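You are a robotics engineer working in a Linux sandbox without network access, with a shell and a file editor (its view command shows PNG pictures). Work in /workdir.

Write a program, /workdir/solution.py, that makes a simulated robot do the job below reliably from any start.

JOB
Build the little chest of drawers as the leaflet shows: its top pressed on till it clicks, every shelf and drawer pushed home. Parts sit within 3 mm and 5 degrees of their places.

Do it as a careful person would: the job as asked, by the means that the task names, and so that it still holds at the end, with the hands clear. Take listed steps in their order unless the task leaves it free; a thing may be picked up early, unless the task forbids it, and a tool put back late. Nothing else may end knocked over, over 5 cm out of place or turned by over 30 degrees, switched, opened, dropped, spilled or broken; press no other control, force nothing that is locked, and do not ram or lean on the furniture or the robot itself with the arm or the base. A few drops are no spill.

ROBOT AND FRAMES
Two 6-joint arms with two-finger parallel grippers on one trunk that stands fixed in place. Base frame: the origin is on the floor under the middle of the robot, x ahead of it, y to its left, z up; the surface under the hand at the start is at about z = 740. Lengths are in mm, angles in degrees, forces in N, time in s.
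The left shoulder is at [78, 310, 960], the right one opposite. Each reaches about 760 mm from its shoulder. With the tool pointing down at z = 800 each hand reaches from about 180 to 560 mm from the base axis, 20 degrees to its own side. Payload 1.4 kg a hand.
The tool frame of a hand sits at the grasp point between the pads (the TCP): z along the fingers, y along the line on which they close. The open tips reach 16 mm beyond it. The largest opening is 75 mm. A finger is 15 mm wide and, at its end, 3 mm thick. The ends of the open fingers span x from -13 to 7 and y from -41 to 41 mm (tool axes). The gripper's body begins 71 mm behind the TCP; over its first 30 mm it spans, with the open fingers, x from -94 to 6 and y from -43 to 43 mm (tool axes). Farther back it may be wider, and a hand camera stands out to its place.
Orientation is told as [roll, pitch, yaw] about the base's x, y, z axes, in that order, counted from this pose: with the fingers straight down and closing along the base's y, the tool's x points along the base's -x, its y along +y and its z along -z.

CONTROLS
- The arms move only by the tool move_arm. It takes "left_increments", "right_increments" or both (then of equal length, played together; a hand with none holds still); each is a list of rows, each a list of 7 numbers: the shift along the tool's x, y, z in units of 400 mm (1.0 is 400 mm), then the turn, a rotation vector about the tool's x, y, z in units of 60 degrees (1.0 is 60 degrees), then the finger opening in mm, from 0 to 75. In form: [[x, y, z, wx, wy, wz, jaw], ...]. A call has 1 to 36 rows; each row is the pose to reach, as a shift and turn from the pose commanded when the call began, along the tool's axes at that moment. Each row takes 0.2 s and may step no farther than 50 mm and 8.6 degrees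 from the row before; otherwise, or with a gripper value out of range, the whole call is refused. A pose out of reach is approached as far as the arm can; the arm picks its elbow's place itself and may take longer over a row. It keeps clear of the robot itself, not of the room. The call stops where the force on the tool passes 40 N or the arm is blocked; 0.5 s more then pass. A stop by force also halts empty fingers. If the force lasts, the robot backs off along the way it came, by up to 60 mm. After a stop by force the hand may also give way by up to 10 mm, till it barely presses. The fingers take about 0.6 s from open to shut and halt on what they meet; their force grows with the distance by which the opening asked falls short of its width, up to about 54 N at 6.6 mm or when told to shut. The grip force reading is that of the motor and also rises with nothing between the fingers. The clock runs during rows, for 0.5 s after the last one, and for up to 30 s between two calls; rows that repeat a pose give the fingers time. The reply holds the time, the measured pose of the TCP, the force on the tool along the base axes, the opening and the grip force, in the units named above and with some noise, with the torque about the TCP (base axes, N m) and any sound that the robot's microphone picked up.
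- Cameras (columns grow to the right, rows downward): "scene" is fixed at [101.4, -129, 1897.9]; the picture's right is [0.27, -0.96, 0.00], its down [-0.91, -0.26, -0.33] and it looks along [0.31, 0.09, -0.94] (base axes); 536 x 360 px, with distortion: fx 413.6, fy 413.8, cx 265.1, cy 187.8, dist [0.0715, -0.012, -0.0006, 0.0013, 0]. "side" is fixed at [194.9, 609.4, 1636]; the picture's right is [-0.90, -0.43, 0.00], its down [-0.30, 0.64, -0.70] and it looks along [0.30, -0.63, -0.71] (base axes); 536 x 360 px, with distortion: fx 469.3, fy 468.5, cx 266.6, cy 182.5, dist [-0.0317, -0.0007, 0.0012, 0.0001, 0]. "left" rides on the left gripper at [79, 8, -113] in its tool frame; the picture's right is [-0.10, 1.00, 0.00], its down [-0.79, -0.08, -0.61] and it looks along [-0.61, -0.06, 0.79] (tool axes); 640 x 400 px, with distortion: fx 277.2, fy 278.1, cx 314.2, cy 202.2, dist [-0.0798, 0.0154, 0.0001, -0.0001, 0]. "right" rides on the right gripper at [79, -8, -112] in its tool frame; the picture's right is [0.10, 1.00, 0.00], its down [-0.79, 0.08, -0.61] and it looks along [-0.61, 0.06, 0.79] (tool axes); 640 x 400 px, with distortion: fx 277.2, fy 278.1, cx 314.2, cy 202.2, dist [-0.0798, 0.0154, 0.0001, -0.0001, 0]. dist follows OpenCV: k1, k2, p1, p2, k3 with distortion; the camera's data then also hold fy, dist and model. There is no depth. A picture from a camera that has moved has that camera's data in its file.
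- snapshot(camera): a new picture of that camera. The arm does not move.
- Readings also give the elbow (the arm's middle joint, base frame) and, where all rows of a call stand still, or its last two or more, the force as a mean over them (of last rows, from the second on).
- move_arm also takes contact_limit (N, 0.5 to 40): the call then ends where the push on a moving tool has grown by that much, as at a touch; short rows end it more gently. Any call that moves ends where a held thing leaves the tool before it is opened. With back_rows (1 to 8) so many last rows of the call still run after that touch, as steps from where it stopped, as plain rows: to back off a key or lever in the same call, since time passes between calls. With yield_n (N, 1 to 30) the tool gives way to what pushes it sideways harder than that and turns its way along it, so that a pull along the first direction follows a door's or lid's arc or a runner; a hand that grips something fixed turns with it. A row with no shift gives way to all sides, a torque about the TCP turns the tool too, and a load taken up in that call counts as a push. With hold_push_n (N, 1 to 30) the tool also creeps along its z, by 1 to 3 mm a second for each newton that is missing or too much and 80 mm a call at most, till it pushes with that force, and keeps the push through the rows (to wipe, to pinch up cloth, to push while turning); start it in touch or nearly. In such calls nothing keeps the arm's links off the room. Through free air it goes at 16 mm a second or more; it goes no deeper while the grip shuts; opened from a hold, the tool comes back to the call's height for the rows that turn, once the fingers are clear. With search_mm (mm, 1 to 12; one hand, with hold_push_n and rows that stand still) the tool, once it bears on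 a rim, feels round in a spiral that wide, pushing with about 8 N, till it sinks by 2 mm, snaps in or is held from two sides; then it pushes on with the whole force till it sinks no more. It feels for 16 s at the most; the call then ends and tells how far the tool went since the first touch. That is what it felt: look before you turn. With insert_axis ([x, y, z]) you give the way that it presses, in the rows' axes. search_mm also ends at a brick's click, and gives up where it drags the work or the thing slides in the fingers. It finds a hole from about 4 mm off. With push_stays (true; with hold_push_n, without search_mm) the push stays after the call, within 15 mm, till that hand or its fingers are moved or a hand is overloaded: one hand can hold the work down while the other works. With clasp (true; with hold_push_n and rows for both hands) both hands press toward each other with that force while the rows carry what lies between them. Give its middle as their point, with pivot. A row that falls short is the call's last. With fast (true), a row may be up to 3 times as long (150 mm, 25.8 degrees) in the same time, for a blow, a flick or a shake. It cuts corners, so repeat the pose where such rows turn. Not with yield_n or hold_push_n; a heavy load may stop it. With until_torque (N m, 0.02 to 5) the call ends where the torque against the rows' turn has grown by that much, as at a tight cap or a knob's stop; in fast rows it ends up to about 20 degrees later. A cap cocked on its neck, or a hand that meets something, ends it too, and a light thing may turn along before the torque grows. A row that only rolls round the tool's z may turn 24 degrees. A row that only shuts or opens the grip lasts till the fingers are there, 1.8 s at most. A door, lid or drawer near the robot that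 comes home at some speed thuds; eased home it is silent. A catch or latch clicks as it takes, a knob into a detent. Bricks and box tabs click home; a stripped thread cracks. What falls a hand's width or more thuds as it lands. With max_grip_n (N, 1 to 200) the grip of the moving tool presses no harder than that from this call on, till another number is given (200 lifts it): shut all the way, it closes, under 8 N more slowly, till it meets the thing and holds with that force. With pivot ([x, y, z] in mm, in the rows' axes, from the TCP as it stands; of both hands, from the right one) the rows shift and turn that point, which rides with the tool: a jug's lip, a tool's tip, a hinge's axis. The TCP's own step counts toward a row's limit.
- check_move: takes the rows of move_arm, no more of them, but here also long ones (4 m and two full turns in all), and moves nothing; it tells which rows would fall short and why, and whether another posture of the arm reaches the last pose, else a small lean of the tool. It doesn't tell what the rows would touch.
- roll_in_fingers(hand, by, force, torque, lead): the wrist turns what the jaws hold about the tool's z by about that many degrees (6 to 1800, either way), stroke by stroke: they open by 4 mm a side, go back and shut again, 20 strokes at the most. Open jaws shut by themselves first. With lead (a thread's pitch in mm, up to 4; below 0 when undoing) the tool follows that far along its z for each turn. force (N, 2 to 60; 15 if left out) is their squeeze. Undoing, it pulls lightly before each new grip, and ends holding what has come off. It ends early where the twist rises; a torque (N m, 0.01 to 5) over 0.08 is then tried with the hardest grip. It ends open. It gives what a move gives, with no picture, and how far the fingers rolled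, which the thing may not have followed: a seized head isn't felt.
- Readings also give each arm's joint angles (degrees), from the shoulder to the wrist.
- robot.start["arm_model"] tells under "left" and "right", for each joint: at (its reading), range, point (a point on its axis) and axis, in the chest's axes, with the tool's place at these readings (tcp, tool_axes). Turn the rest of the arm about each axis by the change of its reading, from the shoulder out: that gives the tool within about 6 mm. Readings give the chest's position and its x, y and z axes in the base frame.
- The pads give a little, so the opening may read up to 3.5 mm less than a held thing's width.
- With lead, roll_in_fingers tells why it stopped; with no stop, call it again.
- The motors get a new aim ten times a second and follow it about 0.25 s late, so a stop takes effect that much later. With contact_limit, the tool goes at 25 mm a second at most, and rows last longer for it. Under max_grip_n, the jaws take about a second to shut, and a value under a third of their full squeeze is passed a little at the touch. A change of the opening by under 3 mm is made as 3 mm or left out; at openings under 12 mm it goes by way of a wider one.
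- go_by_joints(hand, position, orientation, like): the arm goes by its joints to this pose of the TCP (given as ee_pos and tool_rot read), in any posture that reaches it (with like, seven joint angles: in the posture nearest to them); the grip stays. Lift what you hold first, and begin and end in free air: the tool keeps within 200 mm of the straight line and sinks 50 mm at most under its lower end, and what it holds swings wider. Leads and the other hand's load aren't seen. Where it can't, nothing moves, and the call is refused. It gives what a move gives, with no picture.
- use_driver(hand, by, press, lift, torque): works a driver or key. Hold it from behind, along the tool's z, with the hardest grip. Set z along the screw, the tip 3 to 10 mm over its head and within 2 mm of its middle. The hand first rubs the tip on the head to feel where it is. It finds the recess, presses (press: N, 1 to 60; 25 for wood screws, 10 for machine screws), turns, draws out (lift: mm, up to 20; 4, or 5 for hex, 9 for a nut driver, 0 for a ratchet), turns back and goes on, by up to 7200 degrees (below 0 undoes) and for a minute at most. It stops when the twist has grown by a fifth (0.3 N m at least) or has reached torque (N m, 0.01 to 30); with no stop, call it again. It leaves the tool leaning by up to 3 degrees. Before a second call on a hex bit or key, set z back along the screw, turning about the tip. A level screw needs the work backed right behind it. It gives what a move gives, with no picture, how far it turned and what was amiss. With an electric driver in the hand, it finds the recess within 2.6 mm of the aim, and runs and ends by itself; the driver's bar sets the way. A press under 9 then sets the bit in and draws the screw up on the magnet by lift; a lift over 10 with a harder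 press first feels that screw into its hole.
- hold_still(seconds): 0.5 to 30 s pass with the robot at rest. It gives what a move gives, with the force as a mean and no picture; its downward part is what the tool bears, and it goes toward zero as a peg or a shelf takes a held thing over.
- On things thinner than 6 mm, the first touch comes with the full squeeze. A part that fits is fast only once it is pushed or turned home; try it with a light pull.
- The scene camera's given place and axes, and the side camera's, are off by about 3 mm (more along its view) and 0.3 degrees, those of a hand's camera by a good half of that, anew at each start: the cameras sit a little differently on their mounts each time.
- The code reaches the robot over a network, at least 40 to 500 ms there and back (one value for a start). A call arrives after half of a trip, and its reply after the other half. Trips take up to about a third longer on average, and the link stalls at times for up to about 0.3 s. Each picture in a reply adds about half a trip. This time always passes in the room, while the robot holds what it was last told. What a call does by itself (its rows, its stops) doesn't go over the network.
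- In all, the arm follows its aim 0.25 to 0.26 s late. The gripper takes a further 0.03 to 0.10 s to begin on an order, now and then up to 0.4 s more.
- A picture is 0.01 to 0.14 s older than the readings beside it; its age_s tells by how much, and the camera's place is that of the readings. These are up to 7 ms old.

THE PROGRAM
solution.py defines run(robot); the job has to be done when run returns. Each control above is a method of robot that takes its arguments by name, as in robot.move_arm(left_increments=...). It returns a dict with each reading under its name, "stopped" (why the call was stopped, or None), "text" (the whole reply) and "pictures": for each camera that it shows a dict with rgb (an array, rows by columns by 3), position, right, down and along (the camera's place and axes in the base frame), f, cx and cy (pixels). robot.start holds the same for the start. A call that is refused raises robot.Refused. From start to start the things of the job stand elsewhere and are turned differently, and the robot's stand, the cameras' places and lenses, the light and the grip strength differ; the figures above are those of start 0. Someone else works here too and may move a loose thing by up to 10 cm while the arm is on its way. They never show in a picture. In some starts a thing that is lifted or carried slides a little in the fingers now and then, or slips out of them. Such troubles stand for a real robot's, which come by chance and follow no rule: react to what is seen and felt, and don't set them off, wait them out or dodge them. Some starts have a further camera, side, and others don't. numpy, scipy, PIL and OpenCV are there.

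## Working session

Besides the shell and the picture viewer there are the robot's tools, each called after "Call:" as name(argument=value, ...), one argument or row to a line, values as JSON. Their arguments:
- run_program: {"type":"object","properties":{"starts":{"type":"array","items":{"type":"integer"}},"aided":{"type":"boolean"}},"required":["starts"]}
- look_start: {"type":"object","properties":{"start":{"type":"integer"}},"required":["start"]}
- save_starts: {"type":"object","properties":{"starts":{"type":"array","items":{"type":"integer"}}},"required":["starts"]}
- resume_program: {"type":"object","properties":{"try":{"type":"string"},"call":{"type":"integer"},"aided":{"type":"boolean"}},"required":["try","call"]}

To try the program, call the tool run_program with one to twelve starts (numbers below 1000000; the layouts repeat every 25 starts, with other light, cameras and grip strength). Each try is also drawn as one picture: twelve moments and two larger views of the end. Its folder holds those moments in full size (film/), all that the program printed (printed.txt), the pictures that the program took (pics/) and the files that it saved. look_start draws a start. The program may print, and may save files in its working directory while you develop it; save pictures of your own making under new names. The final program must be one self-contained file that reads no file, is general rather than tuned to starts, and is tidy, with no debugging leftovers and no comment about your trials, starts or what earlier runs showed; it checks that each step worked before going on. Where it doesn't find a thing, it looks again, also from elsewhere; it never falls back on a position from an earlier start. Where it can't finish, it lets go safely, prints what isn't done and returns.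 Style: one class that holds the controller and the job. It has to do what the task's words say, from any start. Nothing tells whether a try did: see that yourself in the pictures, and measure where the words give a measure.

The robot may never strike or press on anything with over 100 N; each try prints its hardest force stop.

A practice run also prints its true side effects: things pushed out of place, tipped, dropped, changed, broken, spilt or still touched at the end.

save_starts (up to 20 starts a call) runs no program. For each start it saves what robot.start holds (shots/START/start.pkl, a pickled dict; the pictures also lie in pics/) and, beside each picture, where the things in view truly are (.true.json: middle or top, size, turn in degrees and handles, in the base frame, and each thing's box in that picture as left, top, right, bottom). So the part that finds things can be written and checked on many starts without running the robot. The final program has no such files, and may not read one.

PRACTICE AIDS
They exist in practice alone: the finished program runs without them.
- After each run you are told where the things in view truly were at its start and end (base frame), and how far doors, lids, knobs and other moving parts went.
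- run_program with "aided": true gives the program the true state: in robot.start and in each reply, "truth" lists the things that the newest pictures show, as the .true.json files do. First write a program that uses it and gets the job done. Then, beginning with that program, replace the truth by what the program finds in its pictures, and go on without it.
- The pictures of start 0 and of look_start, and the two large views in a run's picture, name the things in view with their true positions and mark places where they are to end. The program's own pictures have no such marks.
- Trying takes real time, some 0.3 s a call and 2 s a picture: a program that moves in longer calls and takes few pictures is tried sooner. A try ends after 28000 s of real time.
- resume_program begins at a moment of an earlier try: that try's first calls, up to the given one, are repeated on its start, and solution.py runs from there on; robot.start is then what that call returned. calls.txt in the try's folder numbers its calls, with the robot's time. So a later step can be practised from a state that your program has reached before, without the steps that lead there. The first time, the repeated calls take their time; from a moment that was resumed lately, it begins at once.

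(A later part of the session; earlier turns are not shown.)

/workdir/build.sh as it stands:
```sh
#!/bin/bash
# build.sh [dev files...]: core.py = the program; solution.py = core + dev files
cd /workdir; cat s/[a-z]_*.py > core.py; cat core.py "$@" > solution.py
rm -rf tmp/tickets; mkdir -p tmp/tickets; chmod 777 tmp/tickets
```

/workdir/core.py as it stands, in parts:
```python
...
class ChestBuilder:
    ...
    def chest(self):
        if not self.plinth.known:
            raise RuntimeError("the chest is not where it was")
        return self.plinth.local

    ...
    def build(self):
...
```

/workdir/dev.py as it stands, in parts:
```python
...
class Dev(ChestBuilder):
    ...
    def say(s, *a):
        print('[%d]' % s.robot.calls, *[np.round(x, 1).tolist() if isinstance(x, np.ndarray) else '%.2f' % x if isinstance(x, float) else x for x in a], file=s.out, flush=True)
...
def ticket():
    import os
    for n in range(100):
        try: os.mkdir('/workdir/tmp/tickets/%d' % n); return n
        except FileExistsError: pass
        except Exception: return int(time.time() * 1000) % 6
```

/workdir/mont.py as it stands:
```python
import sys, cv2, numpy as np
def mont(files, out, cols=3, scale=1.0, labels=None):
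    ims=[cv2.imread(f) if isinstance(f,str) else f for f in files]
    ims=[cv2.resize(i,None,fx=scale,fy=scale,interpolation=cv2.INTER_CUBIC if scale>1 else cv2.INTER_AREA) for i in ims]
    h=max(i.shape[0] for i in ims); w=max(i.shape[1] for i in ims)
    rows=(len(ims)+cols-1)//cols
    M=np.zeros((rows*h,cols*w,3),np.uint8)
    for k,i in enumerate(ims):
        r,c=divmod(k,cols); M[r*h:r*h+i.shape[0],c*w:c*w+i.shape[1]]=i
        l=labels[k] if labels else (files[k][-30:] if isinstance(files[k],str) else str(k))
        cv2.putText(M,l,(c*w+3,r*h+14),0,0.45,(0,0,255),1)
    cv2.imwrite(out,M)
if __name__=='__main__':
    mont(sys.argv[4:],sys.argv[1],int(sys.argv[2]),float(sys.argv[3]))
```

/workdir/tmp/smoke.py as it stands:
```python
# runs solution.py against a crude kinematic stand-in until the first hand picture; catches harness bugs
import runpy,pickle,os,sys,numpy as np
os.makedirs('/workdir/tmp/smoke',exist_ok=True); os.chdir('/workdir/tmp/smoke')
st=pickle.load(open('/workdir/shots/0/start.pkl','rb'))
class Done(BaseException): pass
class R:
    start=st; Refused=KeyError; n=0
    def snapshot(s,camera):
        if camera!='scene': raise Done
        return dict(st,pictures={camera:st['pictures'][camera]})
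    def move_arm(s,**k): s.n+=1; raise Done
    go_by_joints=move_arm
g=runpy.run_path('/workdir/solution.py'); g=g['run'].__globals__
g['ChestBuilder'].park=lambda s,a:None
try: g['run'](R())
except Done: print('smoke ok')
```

View /workdir/runs/045_start2252/film.png

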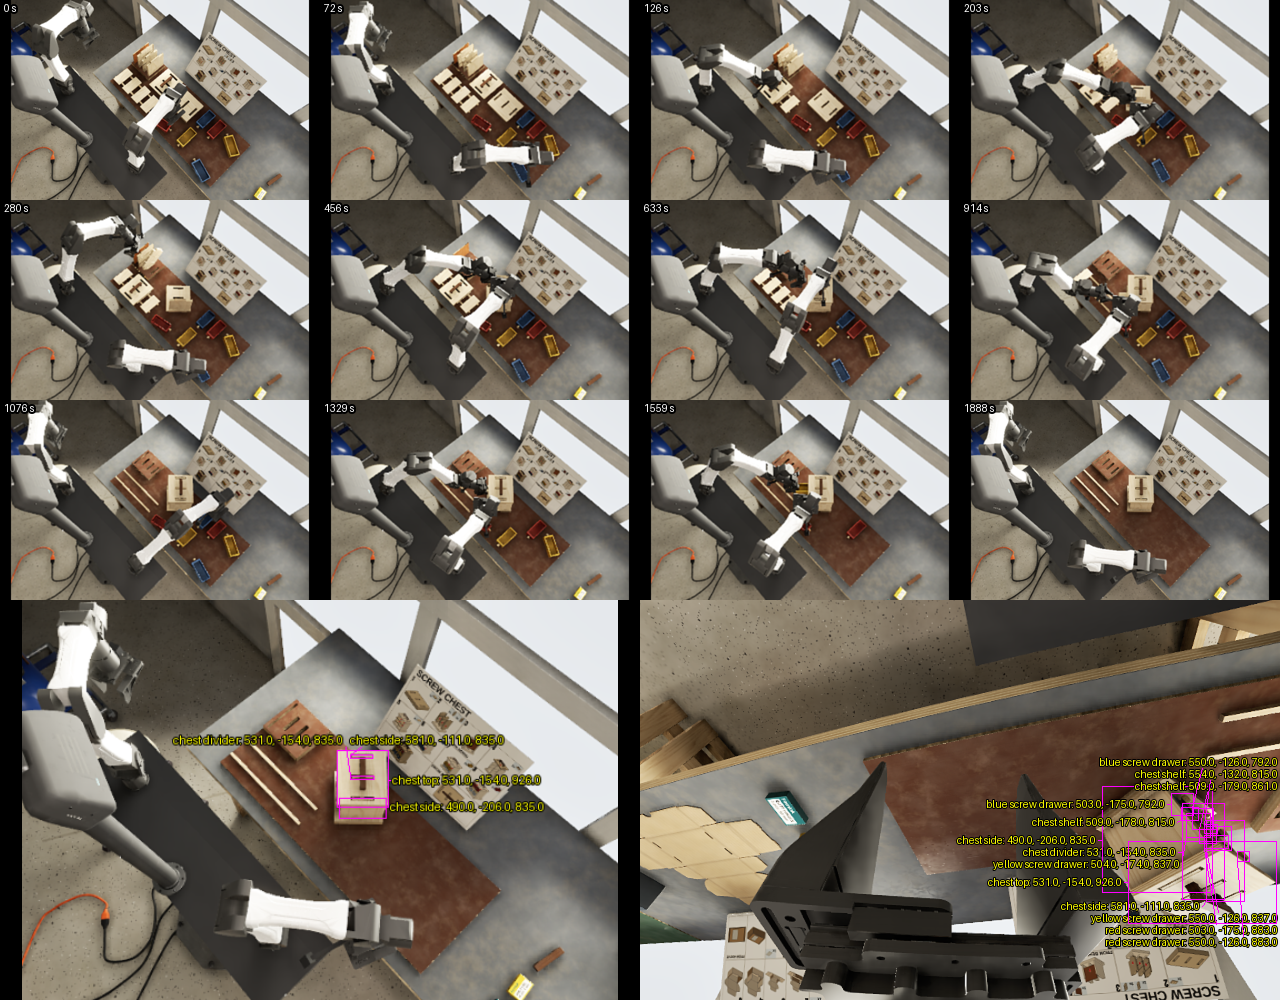

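```bash
cd /workdir; cp -r s s_045
cat > tmp/x_panels.py <<'EOF'
def script(b):
    k = ticket(); rng = np.random.default_rng(int(time.time()) + 1000 * k)
    b.drops = [['back'], ['divid'], ['left'], ['right'], ['back'], ['divid', 'back']][k % 6]; b.wide = 14
    b.say('DROPS', b.drops); print(b.drops)
    b.random = rng
    import itertools
    steps = b.steps; b.steps = lambda: itertools.islice(steps(), 7)
    b.build()
    for line in open('log.txt'):
        if 'TROUBLE' in line: print(line.strip())
EOF
./build.sh dev.py tmp/x_panels.py; python tmp/smoke.py; rm -rf tmp/tickets/*
```

```text
['back']
AttributeError: Can't get local object 'script.<locals>.<lambda>'Traceback (most recent call last):
  File "/workdir/tmp/smoke.py", line 15, in <module>
    try: g['run'](R())
         ~~~~~~~~^^^^^
  File "/workdir/solution.py", line 2440, in run
    b.checkpoint('end'); b.report()
    ~~~~~~~~~~~~^^^^^^^
  File "/workdir/solution.py", line 2429, in checkpoint
    s.before = None; open('ck_%s_%d.pkl' % (name, s.robot.calls), 'wb').write(s.pack()); s.say('CHECKPOINT', name, 'real %.0f wait %.0f cpu %.0f' % (time.time() - s.t0, s.robot.wait, time.process_time()))
                                                                              ~~~~~~^^
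  File "/workdir/solution.py", line 2325, in pack
    raw = pickle.dumps(d)
AttributeError: Can't get local object 'script.<locals>.<lambda>'
```

```bash
cd /workdir; sed -i 's/    steps = b.steps; b.steps = lambda: itertools.islice(steps(), 7)/    steps = Dev.steps; Dev.steps = lambda s: itertools.islice(steps(s), 7)/' tmp/x_panels.py; ./build.sh dev.py tmp/x_panels.py; python tmp/smoke.py; rm -rf tmp/tickets/*
```

```text
['back']
smoke ok
```

Call:
run_program(
  starts=[2260,2261,2262,2263,2264,2265,2266,2267,2268,2269,2270,2271],
  aided=true,
)

```text
start 2260: the program ran to its end; ended at 646 s after 254 calls; force stops 0; side effects: none; picture: runs/046_start2260/film.png
truly, at the start (base frame, mm): chest side middle [506.0, 328.0, 833.0], turned -90.0 degrees; chest divider middle [500.0, 284.0, 833.0], turned -90.0 degrees; chest side middle [506.0, 240.0, 833.0], turned -90.0 degrees; chest back panel middle [500.0, 367.0, 820.0], turned 0.0 degrees; chest shelf middle [325.0, 350.0, 761.0], turned -90.0 degrees; chest shelf middle [325.0, 264.0, 761.0], turned -90.0 degrees; chest shelf middle [325.0, 178.0, 761.0], turned -90.0 degrees; chest shelf middle [325.0, 92.0, 761.0], turned -90.0 degrees; blue screw drawer middle [344.0, -460.0, 768.0], turned 33.0 degrees; blue screw drawer middle [492.0, -210.0, 768.0], turned -90.0 degrees; yellow screw drawer middle [319.0, -163.0, 768.0], turned 17.0 degrees; yellow screw drawer middle [564.0, -418.0, 768.0], turned -41.0 degrees; red screw drawer middle [493.0, -295.0, 768.0], turned -90.0 degrees; red screw drawer middle [323.0, -295.0, 768.0], turned -102.0 degrees; chest top middle [495.0, 127.0, 771.0], turned 0.0 degrees; chest parts board middle [415.0, -50.0, 755.0], turned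 -90.0 degrees
truly, at the end (base frame, mm): chest side middle [551.0, -20.0, 835.0], turned -138.0 degrees; chest divider middle [498.0, -60.0, 835.0], turned -138.0 degrees; chest side middle [453.0, -108.0, 835.0], turned -138.0 degrees; chest back panel middle [540.0, -106.0, 838.0], turned -138.0 degrees; chest shelf middle [325.0, 350.0, 761.0], turned -90.0 degrees; chest shelf middle [325.0, 264.0, 761.0], turned -90.0 degrees; chest shelf middle [325.0, 178.0, 761.0], turned -90.0 degrees; chest shelf middle [325.0, 92.0, 761.0], turned -90.0 degrees; blue screw drawer middle [344.0, -460.0, 768.0], turned 33.0 degrees; blue screw drawer middle [493.0, -210.0, 768.0], turned -90.0 degrees; yellow screw drawer middle [319.0, -163.0, 768.0], turned 17.0 degrees; yellow screw drawer middle [564.0, -418.0, 768.0], turned -41.0 degrees; red screw drawer middle [493.0, -295.0, 768.0], turned -90.0 degrees; red screw drawer middle [323.0, -295.0, 768.0], turned -102.0 degrees; chest top middle [322.0, 181.0, 786.0], turned 1.0 degrees; hinge box middle [310.0, -685.0, 748.0], turned -6.0 degrees
['divid']
[115] TROUBLE stand the divider the divider slipped

start 2261: the program ran to its end; ended at 508 s after 210 calls; force stops 0; side effects: none; picture: runs/046_start2261/film.png
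truly, at the start (base frame, mm): chest side middle [556.0, 278.0, 833.0], turned -90.0 degrees; chest divider middle [550.0, 234.0, 833.0], turned -90.0 degrees; chest side middle [556.0, 190.0, 833.0], turned -90.0 degrees; chest back panel middle [550.0, 317.0, 820.0], turned 0.0 degrees; chest shelf middle [375.0, 300.0, 761.0], turned -90.0 degrees; chest shelf middle [375.0, 214.0, 761.0], turned -90.0 degrees; chest shelf middle [375.0, 128.0, 761.0], turned -90.0 degrees; chest shelf middle [375.0, 42.0, 761.0], turned -90.0 degrees; blue screw drawer middle [364.0, -351.0, 768.0], turned 71.0 degrees; blue screw drawer middle [542.0, -260.0, 768.0], turned -90.0 degrees; yellow screw drawer middle [371.0, -157.0, 768.0], turned 37.0 degrees; yellow screw drawer middle [515.0, -454.0, 768.0], turned -153.0 degrees; red screw drawer middle [543.0, -345.0, 768.0], turned -90.0 degrees; red screw drawer middle [352.0, -512.0, 768.0], turned 93.0 degrees; chest top middle [545.0, 77.0, 771.0], turned 0.0 degrees; hinge box middle [360.0, -735.0, 748.0], turned -6.0 degrees
truly, at the end (base frame, mm): chest side middle [579.0, -16.0, 835.0], turned -134.0 degrees; chest divider middle [529.0, -60.0, 835.0], turned -134.0 degrees; chest side middle [488.0, -111.0, 835.0], turned -134.0 degrees; chest back panel middle [573.0, -103.0, 838.0], turned -134.0 degrees; chest shelf middle [375.0, 300.0, 761.0], turned -90.0 degrees; chest shelf middle [375.0, 214.0, 761.0], turned -90.0 degrees; chest shelf middle [375.0, 128.0, 761.0], turned -90.0 degrees; chest shelf middle [375.0, 42.0, 761.0], turned -90.0 degrees; blue screw drawer middle [364.0, -351.0, 768.0], turned 71.0 degrees; blue screw drawer middle [543.0, -260.0, 768.0], turned -90.0 degrees; yellow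 screw drawer middle [371.0, -157.0, 768.0], turned 37.0 degrees; yellow screw drawer middle [515.0, -454.0, 768.0], turned -153.0 degrees; red screw drawer middle [543.0, -345.0, 768.0], turned -90.0 degrees; red screw drawer middle [352.0, -512.0, 768.0], turned 93.0 degrees; chest top middle [375.0, 172.0, 786.0], turned 0.0 degrees; hinge box middle [360.0, -735.0, 748.0], turned -6.0 degrees
['right']
[75] TROUBLE stand the right side the right side slipped

start 2262: the program ran to its end; ended at 484 s after 212 calls; force stops 0; side effects: none; picture: runs/046_start2262/film.png
truly, at the start (base frame, mm): chest side middle [556.0, 178.0, 833.0], turned -90.0 degrees; chest divider middle [550.0, 134.0, 833.0], turned -90.0 degrees; chest side middle [556.0, 90.0, 833.0], turned -90.0 degrees; chest back panel middle [550.0, 217.0, 820.0], turned 0.0 degrees; chest shelf middle [375.0, 200.0, 761.0], turned -90.0 degrees; chest shelf middle [375.0, 114.0, 761.0], turned -90.0 degrees; chest shelf middle [375.0, 28.0, 761.0], turned -90.0 degrees; chest shelf middle [375.0, -58.0, 761.0], turned -90.0 degrees; blue screw drawer middle [344.0, -581.0, 768.0], turned 76.0 degrees; blue screw drawer middle [542.0, -360.0, 768.0], turned -90.0 degrees; yellow screw drawer middle [339.0, -188.0, 768.0], turned 42.0 degrees; yellow screw drawer middle [551.0, -605.0, 768.0], turned -106.0 degrees; red screw drawer middle [543.0, -445.0, 768.0], turned -90.0 degrees; red screw drawer middle [320.0, -386.0, 768.0], turned 31.0 degrees; chest top middle [556.0, -30.0, 771.0], turned -170.0 degrees; chest parts board middle [465.0, -200.0, 755.0], turned -90.0 degrees
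truly, at the end (base frame, mm): chest side middle [576.0, -105.0, 835.0], turned -134.0 degrees; chest divider middle [526.0, -149.0, 835.0], turned -134.0 degrees; chest side middle [485.0, -200.0, 835.0], turned -134.0 degrees; chest back panel middle [571.0, -192.0, 838.0], turned -134.0 degrees; chest shelf middle [375.0, 200.0, 761.0], turned -90.0 degrees; chest shelf middle [375.0, 114.0, 761.0], turned -90.0 degrees; chest shelf middle [375.0, 28.0, 761.0], turned -90.0 degrees; chest shelf middle [375.0, -58.0, 761.0], turned -90.0 degrees; blue screw drawer middle [344.0, -581.0, 768.0], turned 76.0 degrees; blue screw drawer middle [543.0, -360.0, 768.0], turned -90.0 degrees; yellow screw drawer middle [339.0, -188.0, 768.0], turned 42.0 degrees; yellow screw drawer middle [551.0, -605.0, 768.0], turned -106.0 degrees; red screw drawer middle [543.0, -445.0, 768.0], turned -90.0 degrees; red screw drawer middle [320.0, -386.0, 768.0], turned 31.0 degrees; chest top middle [292.0, 46.0, 778.0], turned 133.0 degrees
['back']
[169] TROUBLE slide the back down not dropped
[172] TROUBLE slide the back down the back has slid in the fingers

start 2263: the program ran to its end; ended at 479 s after 160 calls; force stops 0; side effects: none; picture: runs/046_start2263/film.png
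truly, at the start (base frame, mm): chest side middle [556.0, 178.0, 833.0], turned -90.0 degrees; chest divider middle [550.0, 134.0, 833.0], turned -90.0 degrees; chest side middle [556.0, 90.0, 833.0], turned -90.0 degrees; chest back panel middle [550.0, 217.0, 820.0], turned 0.0 degrees; chest shelf middle [375.0, 200.0, 761.0], turned -90.0 degrees; chest shelf middle [375.0, 114.0, 761.0], turned -90.0 degrees; chest shelf middle [375.0, 28.0, 761.0], turned -90.0 degrees; chest shelf middle [375.0, -58.0, 761.0], turned -90.0 degrees; blue screw drawer middle [323.0, -558.0, 768.0], turned -141.0 degrees; blue screw drawer middle [542.0, -360.0, 768.0], turned -90.0 degrees; yellow screw drawer middle [353.0, -193.0, 768.0], turned 49.0 degrees; yellow screw drawer middle [554.0, -606.0, 768.0], turned -21.0 degrees; red screw drawer middle [543.0, -445.0, 768.0], turned -90.0 degrees; red screw drawer middle [383.0, -445.0, 768.0], turned -90.0 degrees; chest top middle [545.0, -23.0, 771.0], turned 0.0 degrees; hinge box middle [360.0, -835.0, 748.0], turned -6.0 degrees
truly, at the end (base frame, mm): chest side middle [556.0, 178.0, 833.0], turned -90.0 degrees; chest divider middle [576.0, -38.0, 773.0], turned -134.0 degrees; chest side middle [486.0, -199.0, 835.0], turned -134.0 degrees; chest back panel middle [550.0, 217.0, 820.0], turned 0.0 degrees; chest shelf middle [375.0, 200.0, 761.0], turned -90.0 degrees; chest shelf middle [375.0, 114.0, 761.0], turned -90.0 degrees; chest shelf middle [375.0, 28.0, 761.0], turned -90.0 degrees; chest shelf middle [375.0, -58.0, 761.0], turned -90.0 degrees; blue screw drawer middle [323.0, -558.0, 768.0], turned -141.0 degrees; blue screw drawer middle [542.0, -360.0, 768.0], turned -90.0 degrees; yellow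 screw drawer middle [353.0, -193.0, 768.0], turned 49.0 degrees; yellow screw drawer middle [554.0, -606.0, 768.0], turned -21.0 degrees; red screw drawer middle [542.0, -445.0, 768.0], turned -90.0 degrees; red screw drawer middle [382.0, -445.0, 768.0], turned -90.0 degrees; chest top middle [376.0, 72.0, 786.0], turned 0.0 degrees
['divid', 'back']
Not done: stand the divider, and all that follows.
[110] TROUBLE stand the divider the divider slipped
[123] TROUBLE stand the divider no hand can get at the divider
[129] TROUBLE stand the divider no hand can get at the divider
[135] TROUBLE stand the divider no hand can get at the divider
[141] TROUBLE stand the divider no hand can get at the divider
[147] TROUBLE stand the divider no hand can get at the divider
[153] TROUBLE stand the divider no hand can get at the divider
[159] TROUBLE stand the divider no hand can get at the divider

start 2264: the program ran to its end; ended at 527 s after 200 calls; force stops 0; side effects: none; picture: runs/046_start2264/film.png
truly, at the start (base frame, mm): chest side middle [556.0, 178.0, 833.0], turned -90.0 degrees; chest divider middle [550.0, 134.0, 833.0], turned -90.0 degrees; chest side middle [556.0, 90.0, 833.0], turned -90.0 degrees; chest back panel middle [550.0, 217.0, 820.0], turned 0.0 degrees; chest shelf middle [375.0, 200.0, 761.0], turned -90.0 degrees; chest shelf middle [375.0, 114.0, 761.0], turned -90.0 degrees; chest shelf middle [375.0, 28.0, 761.0], turned -90.0 degrees; chest shelf middle [375.0, -58.0, 761.0], turned -90.0 degrees; blue screw drawer middle [389.0, -576.0, 768.0], turned -69.0 degrees; blue screw drawer middle [355.0, -179.0, 768.0], turned -6.0 degrees; yellow screw drawer middle [364.0, -337.0, 768.0], turned 170.0 degrees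; yellow screw drawer middle [542.0, -560.0, 768.0], turned -36.0 degrees; red screw drawer middle [556.0, -363.0, 768.0], turned 61.0 degrees; red screw drawer middle [383.0, -445.0, 768.0], turned -90.0 degrees; chest top middle [545.0, -23.0, 771.0], turned 0.0 degrees; chest parts board middle [465.0, -200.0, 755.0], turned -90.0 degrees
truly, at the end (base frame, mm): chest side middle [600.0, -35.0, 772.0], turned -130.0 degrees; chest divider middle [525.0, -120.0, 835.0], turned -129.0 degrees; chest side middle [488.0, -175.0, 835.0], turned -129.0 degrees; chest back panel middle [550.0, 217.0, 820.0], turned 0.0 degrees; chest shelf middle [375.0, 200.0, 761.0], turned -90.0 degrees; chest shelf middle [375.0, 114.0, 761.0], turned -90.0 degrees; chest shelf middle [375.0, 28.0, 761.0], turned -90.0 degrees; chest shelf middle [375.0, -58.0, 761.0], turned -90.0 degrees; blue screw drawer middle [389.0, -576.0, 768.0], turned -69.0 degrees; blue screw drawer middle [355.0, -179.0, 768.0], turned -6.0 degrees; yellow screw drawer middle [364.0, -337.0, 768.0], turned 170.0 degrees; yellow screw drawer middle [542.0, -560.0, 768.0], turned -36.0 degrees; red screw drawer middle [556.0, -363.0, 768.0], turned 61.0 degrees; red screw drawer middle [383.0, -445.0, 768.0], turned -90.0 degrees; chest top middle [376.0, 72.0, 786.0], turned 0.0 degrees
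['left']
Not done: stand the left side, and all that follows.
[148] TROUBLE stand the left side the left side slipped
[163] TROUBLE stand the left side no hand can get at the left side
[169] TROUBLE stand the left side no hand can get at the left side
[175] TROUBLE stand the left side no hand can get at the left side
[181] TROUBLE stand the left side no hand can get at the left side
[187] TROUBLE stand the left side no hand can get at the left side
[193] TROUBLE stand the left side no hand can get at the left side
[199] TROUBLE stand the left side no hand can get at the left side

start 2265: the program ran to its end; ended at 637 s after 237 calls; force stops 0; side effects: none; picture: runs/046_start2265/film.png
truly, at the start (base frame, mm): chest side middle [556.0, 178.0, 833.0], turned -90.0 degrees; chest divider middle [550.0, 134.0, 833.0], turned -90.0 degrees; chest side middle [556.0, 90.0, 833.0], turned -90.0 degrees; chest back panel middle [550.0, 217.0, 820.0], turned 0.0 degrees; chest shelf middle [375.0, 200.0, 761.0], turned -90.0 degrees; chest shelf middle [375.0, 114.0, 761.0], turned -90.0 degrees; chest shelf middle [375.0, 28.0, 761.0], turned -90.0 degrees; chest shelf middle [375.0, -58.0, 761.0], turned -90.0 degrees; blue screw drawer middle [380.0, -626.0, 768.0], turned -91.0 degrees; blue screw drawer middle [542.0, -360.0, 768.0], turned -90.0 degrees; yellow screw drawer middle [346.0, -199.0, 768.0], turned -42.0 degrees; yellow screw drawer middle [618.0, -600.0, 768.0], turned 26.0 degrees; red screw drawer middle [543.0, -445.0, 768.0], turned -90.0 degrees; red screw drawer middle [337.0, -388.0, 768.0], turned 64.0 degrees; chest top middle [545.0, -23.0, 771.0], turned 0.0 degrees; chest parts board middle [465.0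, -200.0, 755.0], turned -90.0 degrees
truly, at the end (base frame, mm): chest side middle [725.0, 86.0, 804.0], turned -100.0 degrees; chest divider middle [542.0, -158.0, 835.0], turned -135.0 degrees; chest side middle [500.0, -209.0, 835.0], turned -135.0 degrees; chest back panel middle [550.0, 223.0, 820.0], turned 0.0 degrees; chest shelf middle [375.0, 200.0, 761.0], turned -90.0 degrees; chest shelf middle [375.0, 114.0, 761.0], turned -90.0 degrees; chest shelf middle [375.0, 28.0, 761.0], turned -90.0 degrees; chest shelf middle [375.0, -58.0, 761.0], turned -90.0 degrees; blue screw drawer middle [380.0, -626.0, 768.0], turned -91.0 degrees; blue screw drawer middle [543.0, -360.0, 768.0], turned -90.0 degrees; yellow screw drawer middle [346.0, -199.0, 768.0], turned -42.0 degrees; yellow screw drawer middle [618.0, -600.0, 768.0], turned 26.0 degrees; red screw drawer middle [543.0, -445.0, 768.0], turned -90.0 degrees; red screw drawer middle [337.0, -388.0, 768.0], turned 64.0 degrees; chest top middle [375.0, 72.0, 786.0], turned 0.0 degrees
['left']
Not done: stand the left side, and all that follows.
[43] TROUBLE lay the top aside the top slipped
[173] TROUBLE stand the left side the left side slipped
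[194] TROUBLE stand the left side the fingers missed the left side
[203] TROUBLE stand the left side the fingers missed the left side
[211] TROUBLE stand the left side the fingers missed the left side
[219] TROUBLE stand the left side the fingers missed the left side
[227] TROUBLE stand the left side the fingers missed the left side
[235] TROUBLE stand the left side the fingers missed the left side

start 2266: the program ran to its end; ended at 557 s after 224 calls; force stops 0; side effects: none; picture: runs/046_start2266/film.png
truly, at the start (base frame, mm): chest side middle [556.0, 228.0, 833.0], turned -90.0 degrees; chest divider middle [550.0, 184.0, 833.0], turned -90.0 degrees; chest side middle [556.0, 140.0, 833.0], turned -90.0 degrees; chest back panel middle [550.0, 267.0, 820.0], turned 0.0 degrees; chest shelf middle [375.0, 250.0, 761.0], turned -90.0 degrees; chest shelf middle [375.0, 164.0, 761.0], turned -90.0 degrees; chest shelf middle [375.0, 78.0, 761.0], turned -90.0 degrees; chest shelf middle [375.0, -8.0, 761.0], turned -90.0 degrees; blue screw drawer middle [332.0, -493.0, 768.0], turned -69.0 degrees; blue screw drawer middle [542.0, -310.0, 768.0], turned -90.0 degrees; yellow screw drawer middle [336.0, -170.0, 768.0], turned -114.0 degrees; yellow screw drawer middle [564.0, -546.0, 768.0], turned 167.0 degrees; red screw drawer middle [543.0, -395.0, 768.0], turned -90.0 degrees; red screw drawer middle [395.0, -323.0, 768.0], turned 57.0 degrees; chest top middle [545.0, 27.0, 771.0], turned 0.0 degrees; chest parts board middle [465.0, -150.0, 755.0], turned -90.0 degrees
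truly, at the end (base frame, mm): chest side middle [580.0, -91.0, 835.0], turned -136.0 degrees; chest divider middle [528.0, -132.0, 835.0], turned -136.0 degrees; chest side middle [485.0, -183.0, 835.0], turned -136.0 degrees; chest back panel middle [507.0, 162.0, 777.0], turned -11.0 degrees; chest shelf middle [375.0, 250.0, 761.0], turned -90.0 degrees; chest shelf middle [375.0, 164.0, 761.0], turned -90.0 degrees; chest shelf middle [375.0, 78.0, 761.0], turned -90.0 degrees; chest shelf middle [375.0, -8.0, 761.0], turned -90.0 degrees; blue screw drawer middle [332.0, -493.0, 768.0], turned -69.0 degrees; blue screw drawer middle [542.0, -310.0, 768.0], turned -90.0 degrees; yellow screw drawer middle [336.0, -170.0, 768.0], turned -114.0 degrees; yellow screw drawer middle [564.0, -546.0, 768.0], turned 167.0 degrees; red screw drawer middle [542.0, -395.0, 768.0], turned -90.0 degrees; red screw drawer middle [395.0, -323.0, 768.0], turned 57.0 degrees; chest top middle [376.0, 121.0, 786.0], turned 0.0 degrees
['back']
Not done: slide the back down, and all that follows.
[54] TROUBLE set the plinth the plinth is not where it was
[171] TROUBLE slide the back down the back slipped
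[187] TROUBLE slide the back down no hand can get at the back
[193] TROUBLE slide the back down no hand can get at the back
[199] TROUBLE slide the back down no hand can get at the back
[205] TROUBLE slide the back down no hand can get at the back
[211] TROUBLE slide the back down no hand can get at the back
[217] TROUBLE slide the back down no hand can get at the back
[223] TROUBLE slide the back down no hand can get at the back

start 2267: the program ran to its end; ended at 640 s after 263 calls; force stops 0; side effects: none; picture: runs/046_start2267/film.png
truly, at the start (base frame, mm): chest side middle [556.0, 178.0, 833.0], turned -90.0 degrees; chest divider middle [550.0, 134.0, 833.0], turned -90.0 degrees; chest side middle [556.0, 90.0, 833.0], turned -90.0 degrees; chest back panel middle [550.0, 217.0, 820.0], turned 0.0 degrees; chest shelf middle [375.0, 200.0, 761.0], turned -90.0 degrees; chest shelf middle [375.0, 114.0, 761.0], turned -90.0 degrees; chest shelf middle [375.0, 28.0, 761.0], turned -90.0 degrees; chest shelf middle [375.0, -58.0, 761.0], turned -90.0 degrees; blue screw drawer middle [570.0, -529.0, 768.0], turned -94.0 degrees; blue screw drawer middle [520.0, -403.0, 768.0], turned -31.0 degrees; yellow screw drawer middle [373.0, -190.0, 768.0], turned 39.0 degrees; yellow screw drawer middle [389.0, -619.0, 768.0], turned 76.0 degrees; red screw drawer middle [374.0, -364.0, 768.0], turned 93.0 degrees; red screw drawer middle [383.0, -445.0, 768.0], turned -90.0 degrees; chest top middle [545.0, -23.0, 771.0], turned 0.0 degrees; chest parts board middle [465.0, -200.0, 755.0], turned -90.0 degrees
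truly, at the end (base frame, mm): chest side middle [577.0, -107.0, 835.0], turned -135.0 degrees; chest divider middle [526.0, -149.0, 835.0], turned -135.0 degrees; chest side middle [484.0, -200.0, 835.0], turned -135.0 degrees; chest back panel middle [571.0, -192.0, 838.0], turned -135.0 degrees; chest shelf middle [375.0, 200.0, 761.0], turned -90.0 degrees; chest shelf middle [375.0, 114.0, 761.0], turned -90.0 degrees; chest shelf middle [374.0, 27.0, 762.0], turned -91.0 degrees; chest shelf middle [375.0, -58.0, 761.0], turned -90.0 degrees; blue screw drawer middle [570.0, -529.0, 768.0], turned -94.0 degrees; blue screw drawer middle [520.0, -403.0, 768.0], turned -31.0 degrees; yellow screw drawer middle [373.0, -190.0, 768.0], turned 39.0 degrees; yellow screw drawer middle [389.0, -619.0, 768.0], turned 76.0 degrees; red screw drawer middle [375.0, -364.0, 768.0], turned 93.0 degrees; red screw drawer middle [383.0, -445.0, 768.0], turned -90.0 degrees; chest top middle [290.0, 49.0, 777.0], turned -44.0 degrees
['divid', 'back']
[106] TROUBLE stand the divider the divider slipped
[204] TROUBLE slide the back down not dropped
[207] TROUBLE slide the back down the back has slid in the fingers

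start 2268: the program ran to its end; ended at 537 s after 223 calls; force stops 0; side effects: none; picture: runs/046_start2268/film.png
truly, at the start (base frame, mm): chest side middle [506.0, 328.0, 833.0], turned -90.0 degrees; chest divider middle [500.0, 284.0, 833.0], turned -90.0 degrees; chest side middle [506.0, 240.0, 833.0], turned -90.0 degrees; chest back panel middle [500.0, 367.0, 820.0], turned 0.0 degrees; chest shelf middle [325.0, 350.0, 761.0], turned -90.0 degrees; chest shelf middle [325.0, 264.0, 761.0], turned -90.0 degrees; chest shelf middle [325.0, 178.0, 761.0], turned -90.0 degrees; chest shelf middle [325.0, 92.0, 761.0], turned -90.0 degrees; blue screw drawer middle [341.0, -430.0, 768.0], turned 9.0 degrees; blue screw drawer middle [493.0, -210.0, 768.0], turned -90.0 degrees; yellow screw drawer middle [278.0, -188.0, 768.0], turned 146.0 degrees; yellow screw drawer middle [538.0, -417.0, 768.0], turned 17.0 degrees; red screw drawer middle [493.0, -295.0, 768.0], turned -90.0 degrees; red screw drawer middle [238.0, -366.0, 766.0], turned -4.0 degrees; chest top middle [495.0, 127.0, 771.0], turned 0.0 degrees; chest parts board middle [415.0, -50.0, 755.0], turned -90.0 degrees
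truly, at the end (base frame, mm): chest side middle [556.0, -13.0, 835.0], turned -140.0 degrees; chest divider middle [502.0, -51.0, 835.0], turned -140.0 degrees; chest side middle [455.0, -98.0, 835.0], turned -140.0 degrees; chest back panel middle [542.0, -99.0, 838.0], turned -140.0 degrees; chest shelf middle [325.0, 350.0, 761.0], turned -90.0 degrees; chest shelf middle [325.0, 264.0, 761.0], turned -90.0 degrees; chest shelf middle [325.0, 178.0, 761.0], turned -90.0 degrees; chest shelf middle [325.0, 92.0, 761.0], turned -90.0 degrees; blue screw drawer middle [341.0, -430.0, 768.0], turned 9.0 degrees; blue screw drawer middle [493.0, -210.0, 768.0], turned -90.0 degrees; yellow screw drawer middle [278.0, -188.0, 768.0], turned 146.0 degrees; yellow screw drawer middle [538.0, -417.0, 768.0], turned 17.0 degrees; red screw drawer middle [493.0, -295.0, 768.0], turned -90.0 degrees; red screw drawer middle [237.0, -366.0, 766.0], turned -4.0 degrees; chest top middle [324.0, 136.0, 786.0], turned 0.0 degrees; hinge box middle [310.0, -685.0, 748.0], turned -6.0 degrees
['right']
[75] TROUBLE stand the right side the right side slipped

start 2269: the program ran to its end; ended at 589 s after 221 calls; force stops 0; side effects: none; picture: runs/046_start2269/film.png
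truly, at the start (base frame, mm): chest side middle [506.0, 278.0, 833.0], turned -90.0 degrees; chest divider middle [500.0, 234.0, 833.0], turned -90.0 degrees; chest side middle [506.0, 190.0, 833.0], turned -90.0 degrees; chest back panel middle [500.0, 317.0, 820.0], turned 0.0 degrees; chest shelf middle [325.0, 300.0, 761.0], turned -90.0 degrees; chest shelf middle [325.0, 214.0, 761.0], turned -90.0 degrees; chest shelf middle [325.0, 128.0, 761.0], turned -90.0 degrees; chest shelf middle [325.0, 42.0, 761.0], turned -90.0 degrees; blue screw drawer middle [288.0, -147.0, 768.0], turned -172.0 degrees; blue screw drawer middle [480.0, -249.0, 768.0], turned -78.0 degrees; yellow screw drawer middle [332.0, -260.0, 768.0], turned -90.0 degrees; yellow screw drawer middle [496.0, -455.0, 768.0], turned -157.0 degrees; red screw drawer middle [349.0, -506.0, 768.0], turned -9.0 degrees; red screw drawer middle [354.0, -363.0, 768.0], turned -68.0 degrees; chest top middle [495.0, 77.0, 771.0], turned 0.0 degrees; chest plinth middle [480.0, -110.0, 761.0], turned -90.0 degrees
truly, at the end (base frame, mm): chest side middle [541.0, -46.0, 835.0], turned -134.0 degrees; chest divider middle [491.0, -90.0, 835.0], turned -134.0 degrees; chest side middle [450.0, -141.0, 835.0], turned -134.0 degrees; chest back panel middle [500.0, 178.0, 774.0], turned -55.0 degrees; chest shelf middle [325.0, 300.0, 761.0], turned -90.0 degrees; chest shelf middle [325.0, 214.0, 761.0], turned -90.0 degrees; chest shelf middle [325.0, 128.0, 761.0], turned -90.0 degrees; chest shelf middle [325.0, 42.0, 761.0], turned -90.0 degrees; blue screw drawer middle [288.0, -147.0, 768.0], turned -172.0 degrees; blue screw drawer middle [480.0, -249.0, 768.0], turned -78.0 degrees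; yellow screw drawer middle [333.0, -260.0, 768.0], turned -90.0 degrees; yellow screw drawer middle [496.0, -455.0, 768.0], turned -157.0 degrees; red screw drawer middle [349.0, -506.0, 768.0], turned -9.0 degrees; red screw drawer middle [354.0, -363.0, 768.0], turned -68.0 degrees; chest top middle [324.0, 171.0, 786.0], turned 0.0 degrees; hinge box middle [310.0, -735.0, 748.0], turned -6.0 degrees
['back']
Not done: slide the back down, and all that follows.
[168] TROUBLE slide the back down the back slipped
[184] TROUBLE slide the back down no hand can get at the back
[190] TROUBLE slide the back down no hand can get at the back
[196] TROUBLE slide the back down no hand can get at the back
[202] TROUBLE slide the back down no hand can get at the back
[208] TROUBLE slide the back down no hand can get at the back
[214] TROUBLE slide the back down no hand can get at the back
[220] TROUBLE slide the back down no hand can get at the back

start 2270: the program ran to its end; ended at 513 s after 238 calls; force stops 0; side effects: none; picture: runs/046_start2270/film.png
truly, at the start (base frame, mm): chest side middle [556.0, 178.0, 833.0], turned -90.0 degrees; chest divider middle [550.0, 134.0, 833.0], turned -90.0 degrees; chest side middle [556.0, 90.0, 833.0], turned -90.0 degrees; chest back panel middle [550.0, 217.0, 820.0], turned 0.0 degrees; chest shelf middle [375.0, 200.0, 761.0], turned -90.0 degrees; chest shelf middle [375.0, 114.0, 761.0], turned -90.0 degrees; chest shelf middle [375.0, 28.0, 761.0], turned -90.0 degrees; chest shelf middle [375.0, -58.0, 761.0], turned -90.0 degrees; blue screw drawer middle [384.0, -563.0, 768.0], turned -23.0 degrees; blue screw drawer middle [350.0, -291.0, 768.0], turned -159.0 degrees; yellow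 screw drawer middle [349.0, -150.0, 768.0], turned 103.0 degrees; yellow screw drawer middle [560.0, -579.0, 768.0], turned 73.0 degrees; red screw drawer middle [581.0, -410.0, 768.0], turned -107.0 degrees; red screw drawer middle [383.0, -445.0, 768.0], turned -90.0 degrees; chest top middle [545.0, -23.0, 771.0], turned 0.0 degrees; chest parts board middle [465.0, -200.0, 755.0], turned -90.0 degrees
truly, at the end (base frame, mm): chest side middle [582.0, -119.0, 835.0], turned -140.0 degrees; chest divider middle [528.0, -157.0, 835.0], turned -140.0 degrees; chest side middle [481.0, -205.0, 835.0], turned -140.0 degrees; chest back panel middle [568.0, -205.0, 838.0], turned -140.0 degrees; chest shelf middle [375.0, 200.0, 761.0], turned -90.0 degrees; chest shelf middle [375.0, 114.0, 761.0], turned -90.0 degrees; chest shelf middle [375.0, 28.0, 761.0], turned -90.0 degrees; chest shelf middle [375.0, -58.0, 761.0], turned -90.0 degrees; blue screw drawer middle [384.0, -563.0, 768.0], turned -23.0 degrees; blue screw drawer middle [350.0, -291.0, 768.0], turned -159.0 degrees; yellow screw drawer middle [349.0, -150.0, 768.0], turned 103.0 degrees; yellow screw drawer middle [560.0, -579.0, 768.0], turned 73.0 degrees; red screw drawer middle [581.0, -410.0, 768.0], turned -107.0 degrees; red screw drawer middle [383.0, -445.0, 768.0], turned -90.0 degrees; chest top middle [276.0, 46.0, 772.0], turned -47.0 degrees
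['back']
[194] TROUBLE slide the back down not dropped
[197] TROUBLE slide the back down the back has slid in the fingers

start 2271: the program ran to its end; ended at 627 s after 243 calls; force stops 0; side effects: none; picture: runs/046_start2271/film.png
truly, at the start (base frame, mm): chest side middle [506.0, 278.0, 833.0], turned -90.0 degrees; chest divider middle [500.0, 234.0, 833.0], turned -90.0 degrees; chest side middle [506.0, 190.0, 833.0], turned -90.0 degrees; chest back panel middle [500.0, 317.0, 820.0], turned 0.0 degrees; chest shelf middle [325.0, 300.0, 761.0], turned -90.0 degrees; chest shelf middle [325.0, 214.0, 761.0], turned -90.0 degrees; chest shelf middle [325.0, 128.0, 761.0], turned -90.0 degrees; chest shelf middle [325.0, 42.0, 761.0], turned -90.0 degrees; blue screw drawer middle [267.0, -489.0, 768.0], turned 158.0 degrees; blue screw drawer middle [492.0, -260.0, 768.0], turned -90.0 degrees; yellow screw drawer middle [300.0, -264.0, 768.0], turned -176.0 degrees; yellow screw drawer middle [511.0, -458.0, 768.0], turned -95.0 degrees; red screw drawer middle [493.0, -345.0, 768.0], turned -90.0 degrees; red screw drawer middle [376.0, -441.0, 768.0], turned 3.0 degrees; chest top middle [495.0, 77.0, 771.0], turned 0.0 degrees; hinge box middle [310.0, -735.0, 748.0], turned -6.0 degrees
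truly, at the end (base frame, mm): chest side middle [532.0, -48.0, 835.0], turned -135.0 degrees; chest divider middle [480.0, -90.0, 835.0], turned -135.0 degrees; chest side middle [438.0, -141.0, 835.0], turned -135.0 degrees; chest back panel middle [524.0, -135.0, 838.0], turned -135.0 degrees; chest shelf middle [325.0, 300.0, 761.0], turned -90.0 degrees; chest shelf middle [325.0, 214.0, 761.0], turned -90.0 degrees; chest shelf middle [325.0, 128.0, 761.0], turned -90.0 degrees; chest shelf middle [325.0, 42.0, 761.0], turned -90.0 degrees; blue screw drawer middle [267.0, -489.0, 768.0], turned 158.0 degrees; blue screw drawer middle [493.0, -260.0, 768.0], turned -90.0 degrees; yellow screw drawer middle [300.0, -264.0, 768.0], turned -176.0 degrees; yellow screw drawer middle [511.0, -458.0, 768.0], turned -95.0 degrees; red screw drawer middle [493.0, -345.0, 768.0], turned -90.0 degrees; red screw drawer middle [376.0, -441.0, 768.0], turned 3.0 degrees; chest top middle [322.0, 130.0, 786.0], turned 1.0 degrees; hinge box middle [310.0, -735.0, 748.0], turned -6.0 degrees
['divid']
[100] TROUBLE stand the divider the divider slipped
[123] TROUBLE stand the divider the divider has slid in the fingers
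```

```bash
cd /workdir; for d in runs/0[2-4]*_start*; do inj=$(grep -c "DROP " $d/log.txt 2>/dev/null); if [ "${inj:-0}" = 0 ]; then cat $d/printed.txt $d/log.txt 2>/dev/null | grep -E "slipped|has slid" | grep -E "While|TROUBLE" | sed -E "s/.*the (plinth|top|divider|left side|right side|back|shelf|drawer) (slipped|has slid).*/\1 \2/" | sort -u | sed "s|^|$(basename $d) |"; fi; done > tmp/slips.txt; cut -d' ' -f2- tmp/slips.txt | sort | uniq -c | sort -rn; grep -E "side|divider|back" tmp/slips.txt | grep slipped; ls -d runs/0[2-4]*_start* | wc -l; sed -n 330,460p s/a_geometry.py
```

```text
     14 drawer slipped
     10 drawer has slid
      6 top slipped
      3 shelf slipped
      3 plinth slipped
      3 left side has slid
      3 divider has slid
      2 back has slid
      1 divider slipped
043_start2252 divider slipped
166
def drawer_entry(before, at_edge, after, pitch):
    """The heights lay the drawer against the plinth, the shelf under it or the top."""
    stops = [(-137, -4, before, 1, 1), (-122, -4, before, 1, 5), (-119, -4, at_edge, 1, 4), (-108.5, -4, at_edge, 1, 7),
             (-107, 3, after, 1, 9), (-104, 2.5, after, .4, 7), (-98, 0, 0, 0, 4)]
    return entry((1, 0, 0), (-22, 0, 15), [(57, 0, 0)], at(-98), (3, 1.5, 1.5), (8, 5, 6), (0, 1, 1, 0),
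                 [(about((57, 26, 0), x, y, z, yaw=-8 * tilt, pitch=pitch * tilt), rows)
                  for x, y, z, tilt, rows in stops], (0, 0, 0, 0))


# The arms are too soft to hit a slot blindly. So one corner leads, is laid against a wall, and the rest follows.
UPRIGHT_ENTRY = entry((0, 0, -1), (0, 0, 70), [(30, 0, -20), (-30, 0, -20)], at(z=6), (4, 1.3, 2.5), (2.5, 2.5, 11.8),
                      (0, 1.8, 0, .8),
                      [(upright_stop(-12, 24, 5), 1), (upright_stop(-12, 20, 5), 3), (upright_stop(-12, 14.5, 5), 9),
                       (upright_stop(0, 13, 4), 8), (upright_stop(0, 11, 0), 6), (at(-3, 0, 6), 5)])
TOP_ENTRY = entry((0, 0, -1), (0, 0, 22), [(0, 0, 0)], at(), (1.5, 1.5, 3), (2.5, 2.5, 7), (1.5, 1.5, 0, 0),
                  [(at(z=18), 1), (at(z=13), 3), (at(0, -2, 6), 14), (at(0, -3, -3), 5)])
BACK_ENTRY = entry((0, 0, -1), (0, 0, 22), [(0, 63, 0), (0, -63, 0)], at(-1, 0, 105), (1.2, 2, 3), (5, 4, 12),
                   (2.5, 0, 0, 0),
                   [(back_stop(2.5, -9, 135, -10), 1), (back_stop(2.5, -9, 115, -10), 8),
                    (back_stop(-1.5, -9, 115, -10), 4), (back_stop(-1, -1.5, 115, -10), 12),
                    (back_stop(-1, 2, 113, -5), 8), (at(-.5, 1.5, 111), 6), (at(-.5, -1.5, 109), 10),
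                    (at(-1, 0, 105), 6)], (2, 0, 0, 1.2))
SHELF_ENTRY = entry((1, 0, 0), (-22, 0, 10), [(58, 0, 3)], at(-99), (3, 1.5, 1.5), (8, 2.5, 2.5), (0, 0, 2.5, 0),
                    [(shelf_stop(-122, -8, -10), 1), (shelf_stop(-109, -8, -10), 5), (shelf_stop(-108.5, 3, -10), 14),
                     (shelf_stop(-106, 3, -5), 6), (at(-103, 1.5), 8), (at(-99), 3)], (0, 0, 0, 0))
DRAWER_ENTRIES = {"blue": drawer_entry(4, -2, -2, 2), "yellow": drawer_entry(4, 4, -2.5, -8),
                  "red": drawer_entry(-3, 3.5, 2, -4)}
DRAWER_FLOORS = {"blue": 0, "yellow": GROOVES[0] + 6, "red": GROOVES[1] + 6}
BACK_SEAT, TOP_SEAT = at(np.mean(BACK_GROOVE), 0, PLINTH_HEIGHT), at(z=PLINTH_HEIGHT + PANEL_HEIGHT)
WORK_POSES = {  # in the chest's frame
    "left": [*[tool_at(-46, y, z, 0, 50) for y in (-66, 66) for z in (94, 134)],
             *[tool_at(x, y, z, 0, lean) for x in (-72, -170) for y in (-33, 33) for z, lean in ((48, 62), (122, 72))],
             *[tool_at(x, y, z, 0, 35) for x in (-105, -190) for y in (-33, 33) for z in (52, 144)]],
    "right": [BACK_SEAT @ at(z=22) @ BACK_ENTRY.stops[0][0] @ BACK_GRIPS[0].tool, tool_at(0, 0, 217, 90, 45)],
}


def pusher(kind, seat):
    """The tool's pose, seen from a shelf or drawer, with the fingertips on its front and the hand clear of the top."""
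    high = seat[2, 3] > 100
    height = 3 if kind == "shelf" else 9 if high else 25
    return tool_at(-SHAPES[kind].high[0], 0, height, 0, 72 if high else 62) @ at(8, 0, -16)


# The hand in its tool frame; a finger's y counts from its pad.
EYE, GAZE = np.array([79, 0, -113]), np.array([-.31, 0, .95])  # the camera and its freest line of sight
FINGER = make_shape([], [np.array([[8, 0, 15], [-8, 0, 16], [-52, 0, -46], [-92, 0, -68], [12, 0, -75], [8, 3.5, 15],
                                   [-8, 3.5, 16], [7, 14.5, -29], [7, 24, -52], [7, 25, -70], [-60, 25, -70.]])])
FINGER_EDGE = np.vstack([np.linspace((8, 0, 15), (-8, 0, 16), 20), np.linspace((-8, 0, 16), (-20, 0, -1), 20)])
PALM_BOXES = [(-98, 12, -49, 49, -125, -63), (-82, -6, -38, 38, -215, -125), (-10, 96, -23, 23, -133, -97),
              (-94, -70, -44, 44, -63, -53)]
PALM = make_shape([], [box(*sides) for sides in PALM_BOXES])
HAND_BODY = make_shape([], [box(-94, 10, -46, 46, -125, -66), box(-80, -8, -36, 36, -215, -125)])
LINK = make_shape([], [box(-45, 45, -45, 45, -45, 45)])
STAND = make_shape([], [box(-100, 160, -490, 490, 760, 848)])  # the beam that carries the arms


def finger_frames(gap):
    return [at(y=gap / 2), at(y=-gap / 2) @ np.diag([1., -1, 1, 1])]


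def skin(shape, spacing):
    """Points spread over the edges and faces of a shape's pieces."""
    a, b = np.triu_indices(len(shape.corners), 1)
    share = np.linspace(0, 1, 25)[:, None, None]
    points = (shape.corners[a] * share + shape.corners[b] * (1 - share)).reshape(-1, 3)
    points = np.vstack([shape.corners, points[np.abs(outside(shape, points)) < .01]])
    _, first = np.unique((points / spacing).round(), axis=0, return_index=True)
    return np.unique(np.vstack([shape.corners, points[first]]), axis=0)


def lattice(sides, spacing):
    axes = [np.linspace(a, b, int((b - a) / spacing) + 2) for a, b in zip(sides[::2], sides[1::2])]
    return np.array(list(product(*axes)))


FINGER_SKIN, PALM_SKIN = skin(FINGER, 9), np.vstack([lattice(sides, 14) for sides in PALM_BOXES])
PALM_SKIN = PALM_SKIN[outside(PALM, PALM_SKIN) > -.01]
HAND_RIM = np.vstack([*[apply(frame, skin(FINGER, 30)) for frame in finger_frames(75)],
                      *[lattice(sides, 60) for sides in PALM_BOXES[:2]]])
SKINS = {kind: skin(shape, 25) for kind, shape in SHAPES.items()}
RESTS = np.array([at(), at(roll=180), at(roll=90), at(roll=-90), at(pitch=90), at(pitch=-90)])  # each face down in turn
FLIPS = np.array([at(), at(yaw=180), at(roll=180), at(pitch=180)])


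def middle(kind):
    return (SHAPES[kind].edges.min((0, 1)) + SHAPES[kind].edges.max((0, 1))) / 2


def holder(thing):
    return thing.parent if hasattr(thing.parent, "hand") else None


def seen_before(thing):
    return bool(thing.local[2, 3] > 100)


def backed_off(kind, tools, way):
    """Gripping poses, drawn back: upward where the fingers reach down beside a lying part, else along the fingers."""
    reaching_down = (np.abs(tools[..., 2, 1]) < .3) & (tools[..., 2, 2] < -.6) & (tools[..., 2, 3] < 840)
    upward = reaching_down & (kind in FACE_HEIGHT)
    return np.where(upward[..., None, None], at(z=way) @ tools, tools @ at(z=-way))


def hand_points(gap):
    return np.vstack([apply(frame, FINGER_SKIN) for frame in finger_frames(gap)] + [PALM_SKIN])


def hands_apart(tool, opening, grip):
    """The room between a hand that holds a part and another one that comes for it with a grip."""
    points = np.vstack([apply(inv(tool) @ grip.tool @ at(z=-way), hand_points(grip.opening)) for way in (0, 30)])
    fingers = [outside(FINGER, apply(inv(frame), points)).min() for frame in finger_frames(opening)]
    return min(outside(PALM, points).min(), *fingers)


@cache
def all_grips(kind):
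    """The usual grips for moving a part, and pinches from all sides from which the hand has room."""
    found = list(MOVING_GRIPS.get(kind, []))
    for axis, width, opening, past, points in PINCHES[kind]:
        turned = {"x": at(yaw=90), "y": at(), "z": at(roll=90)}[axis]
        swept = np.vstack([hand_points(opening) - (0, 0, way) for way in (0, 15)])
        tools = [at(*point) @ turned @ tool_at(0, 0, 0, yaw, lean) @ at(z=past - 16)
                 for point in points for yaw in (0, 180) for lean in range(-180, 180, 15)]
        roomy = [tool for tool in tools if outside(SHAPES[kind], apply(tool, swept)).min() > 1.5]
        found += grips(opening, width, roomy, .4)
    return found
```

```bash
cd /workdir; ls runs/046_start2263/pics | tail -4; f() { ls runs/046_start$1/pics/*.png | tail -$2 | head -1; }; python mont.py tmp/a.png 3 0.8 $(f 2263 1) $(f 2264 1) $(f 2265 4) $(f 2266 1) $(f 2269 1) $(f 2269 2)
```

```text
192_left.json
192_left.png
196_right.json
196_right.png
```

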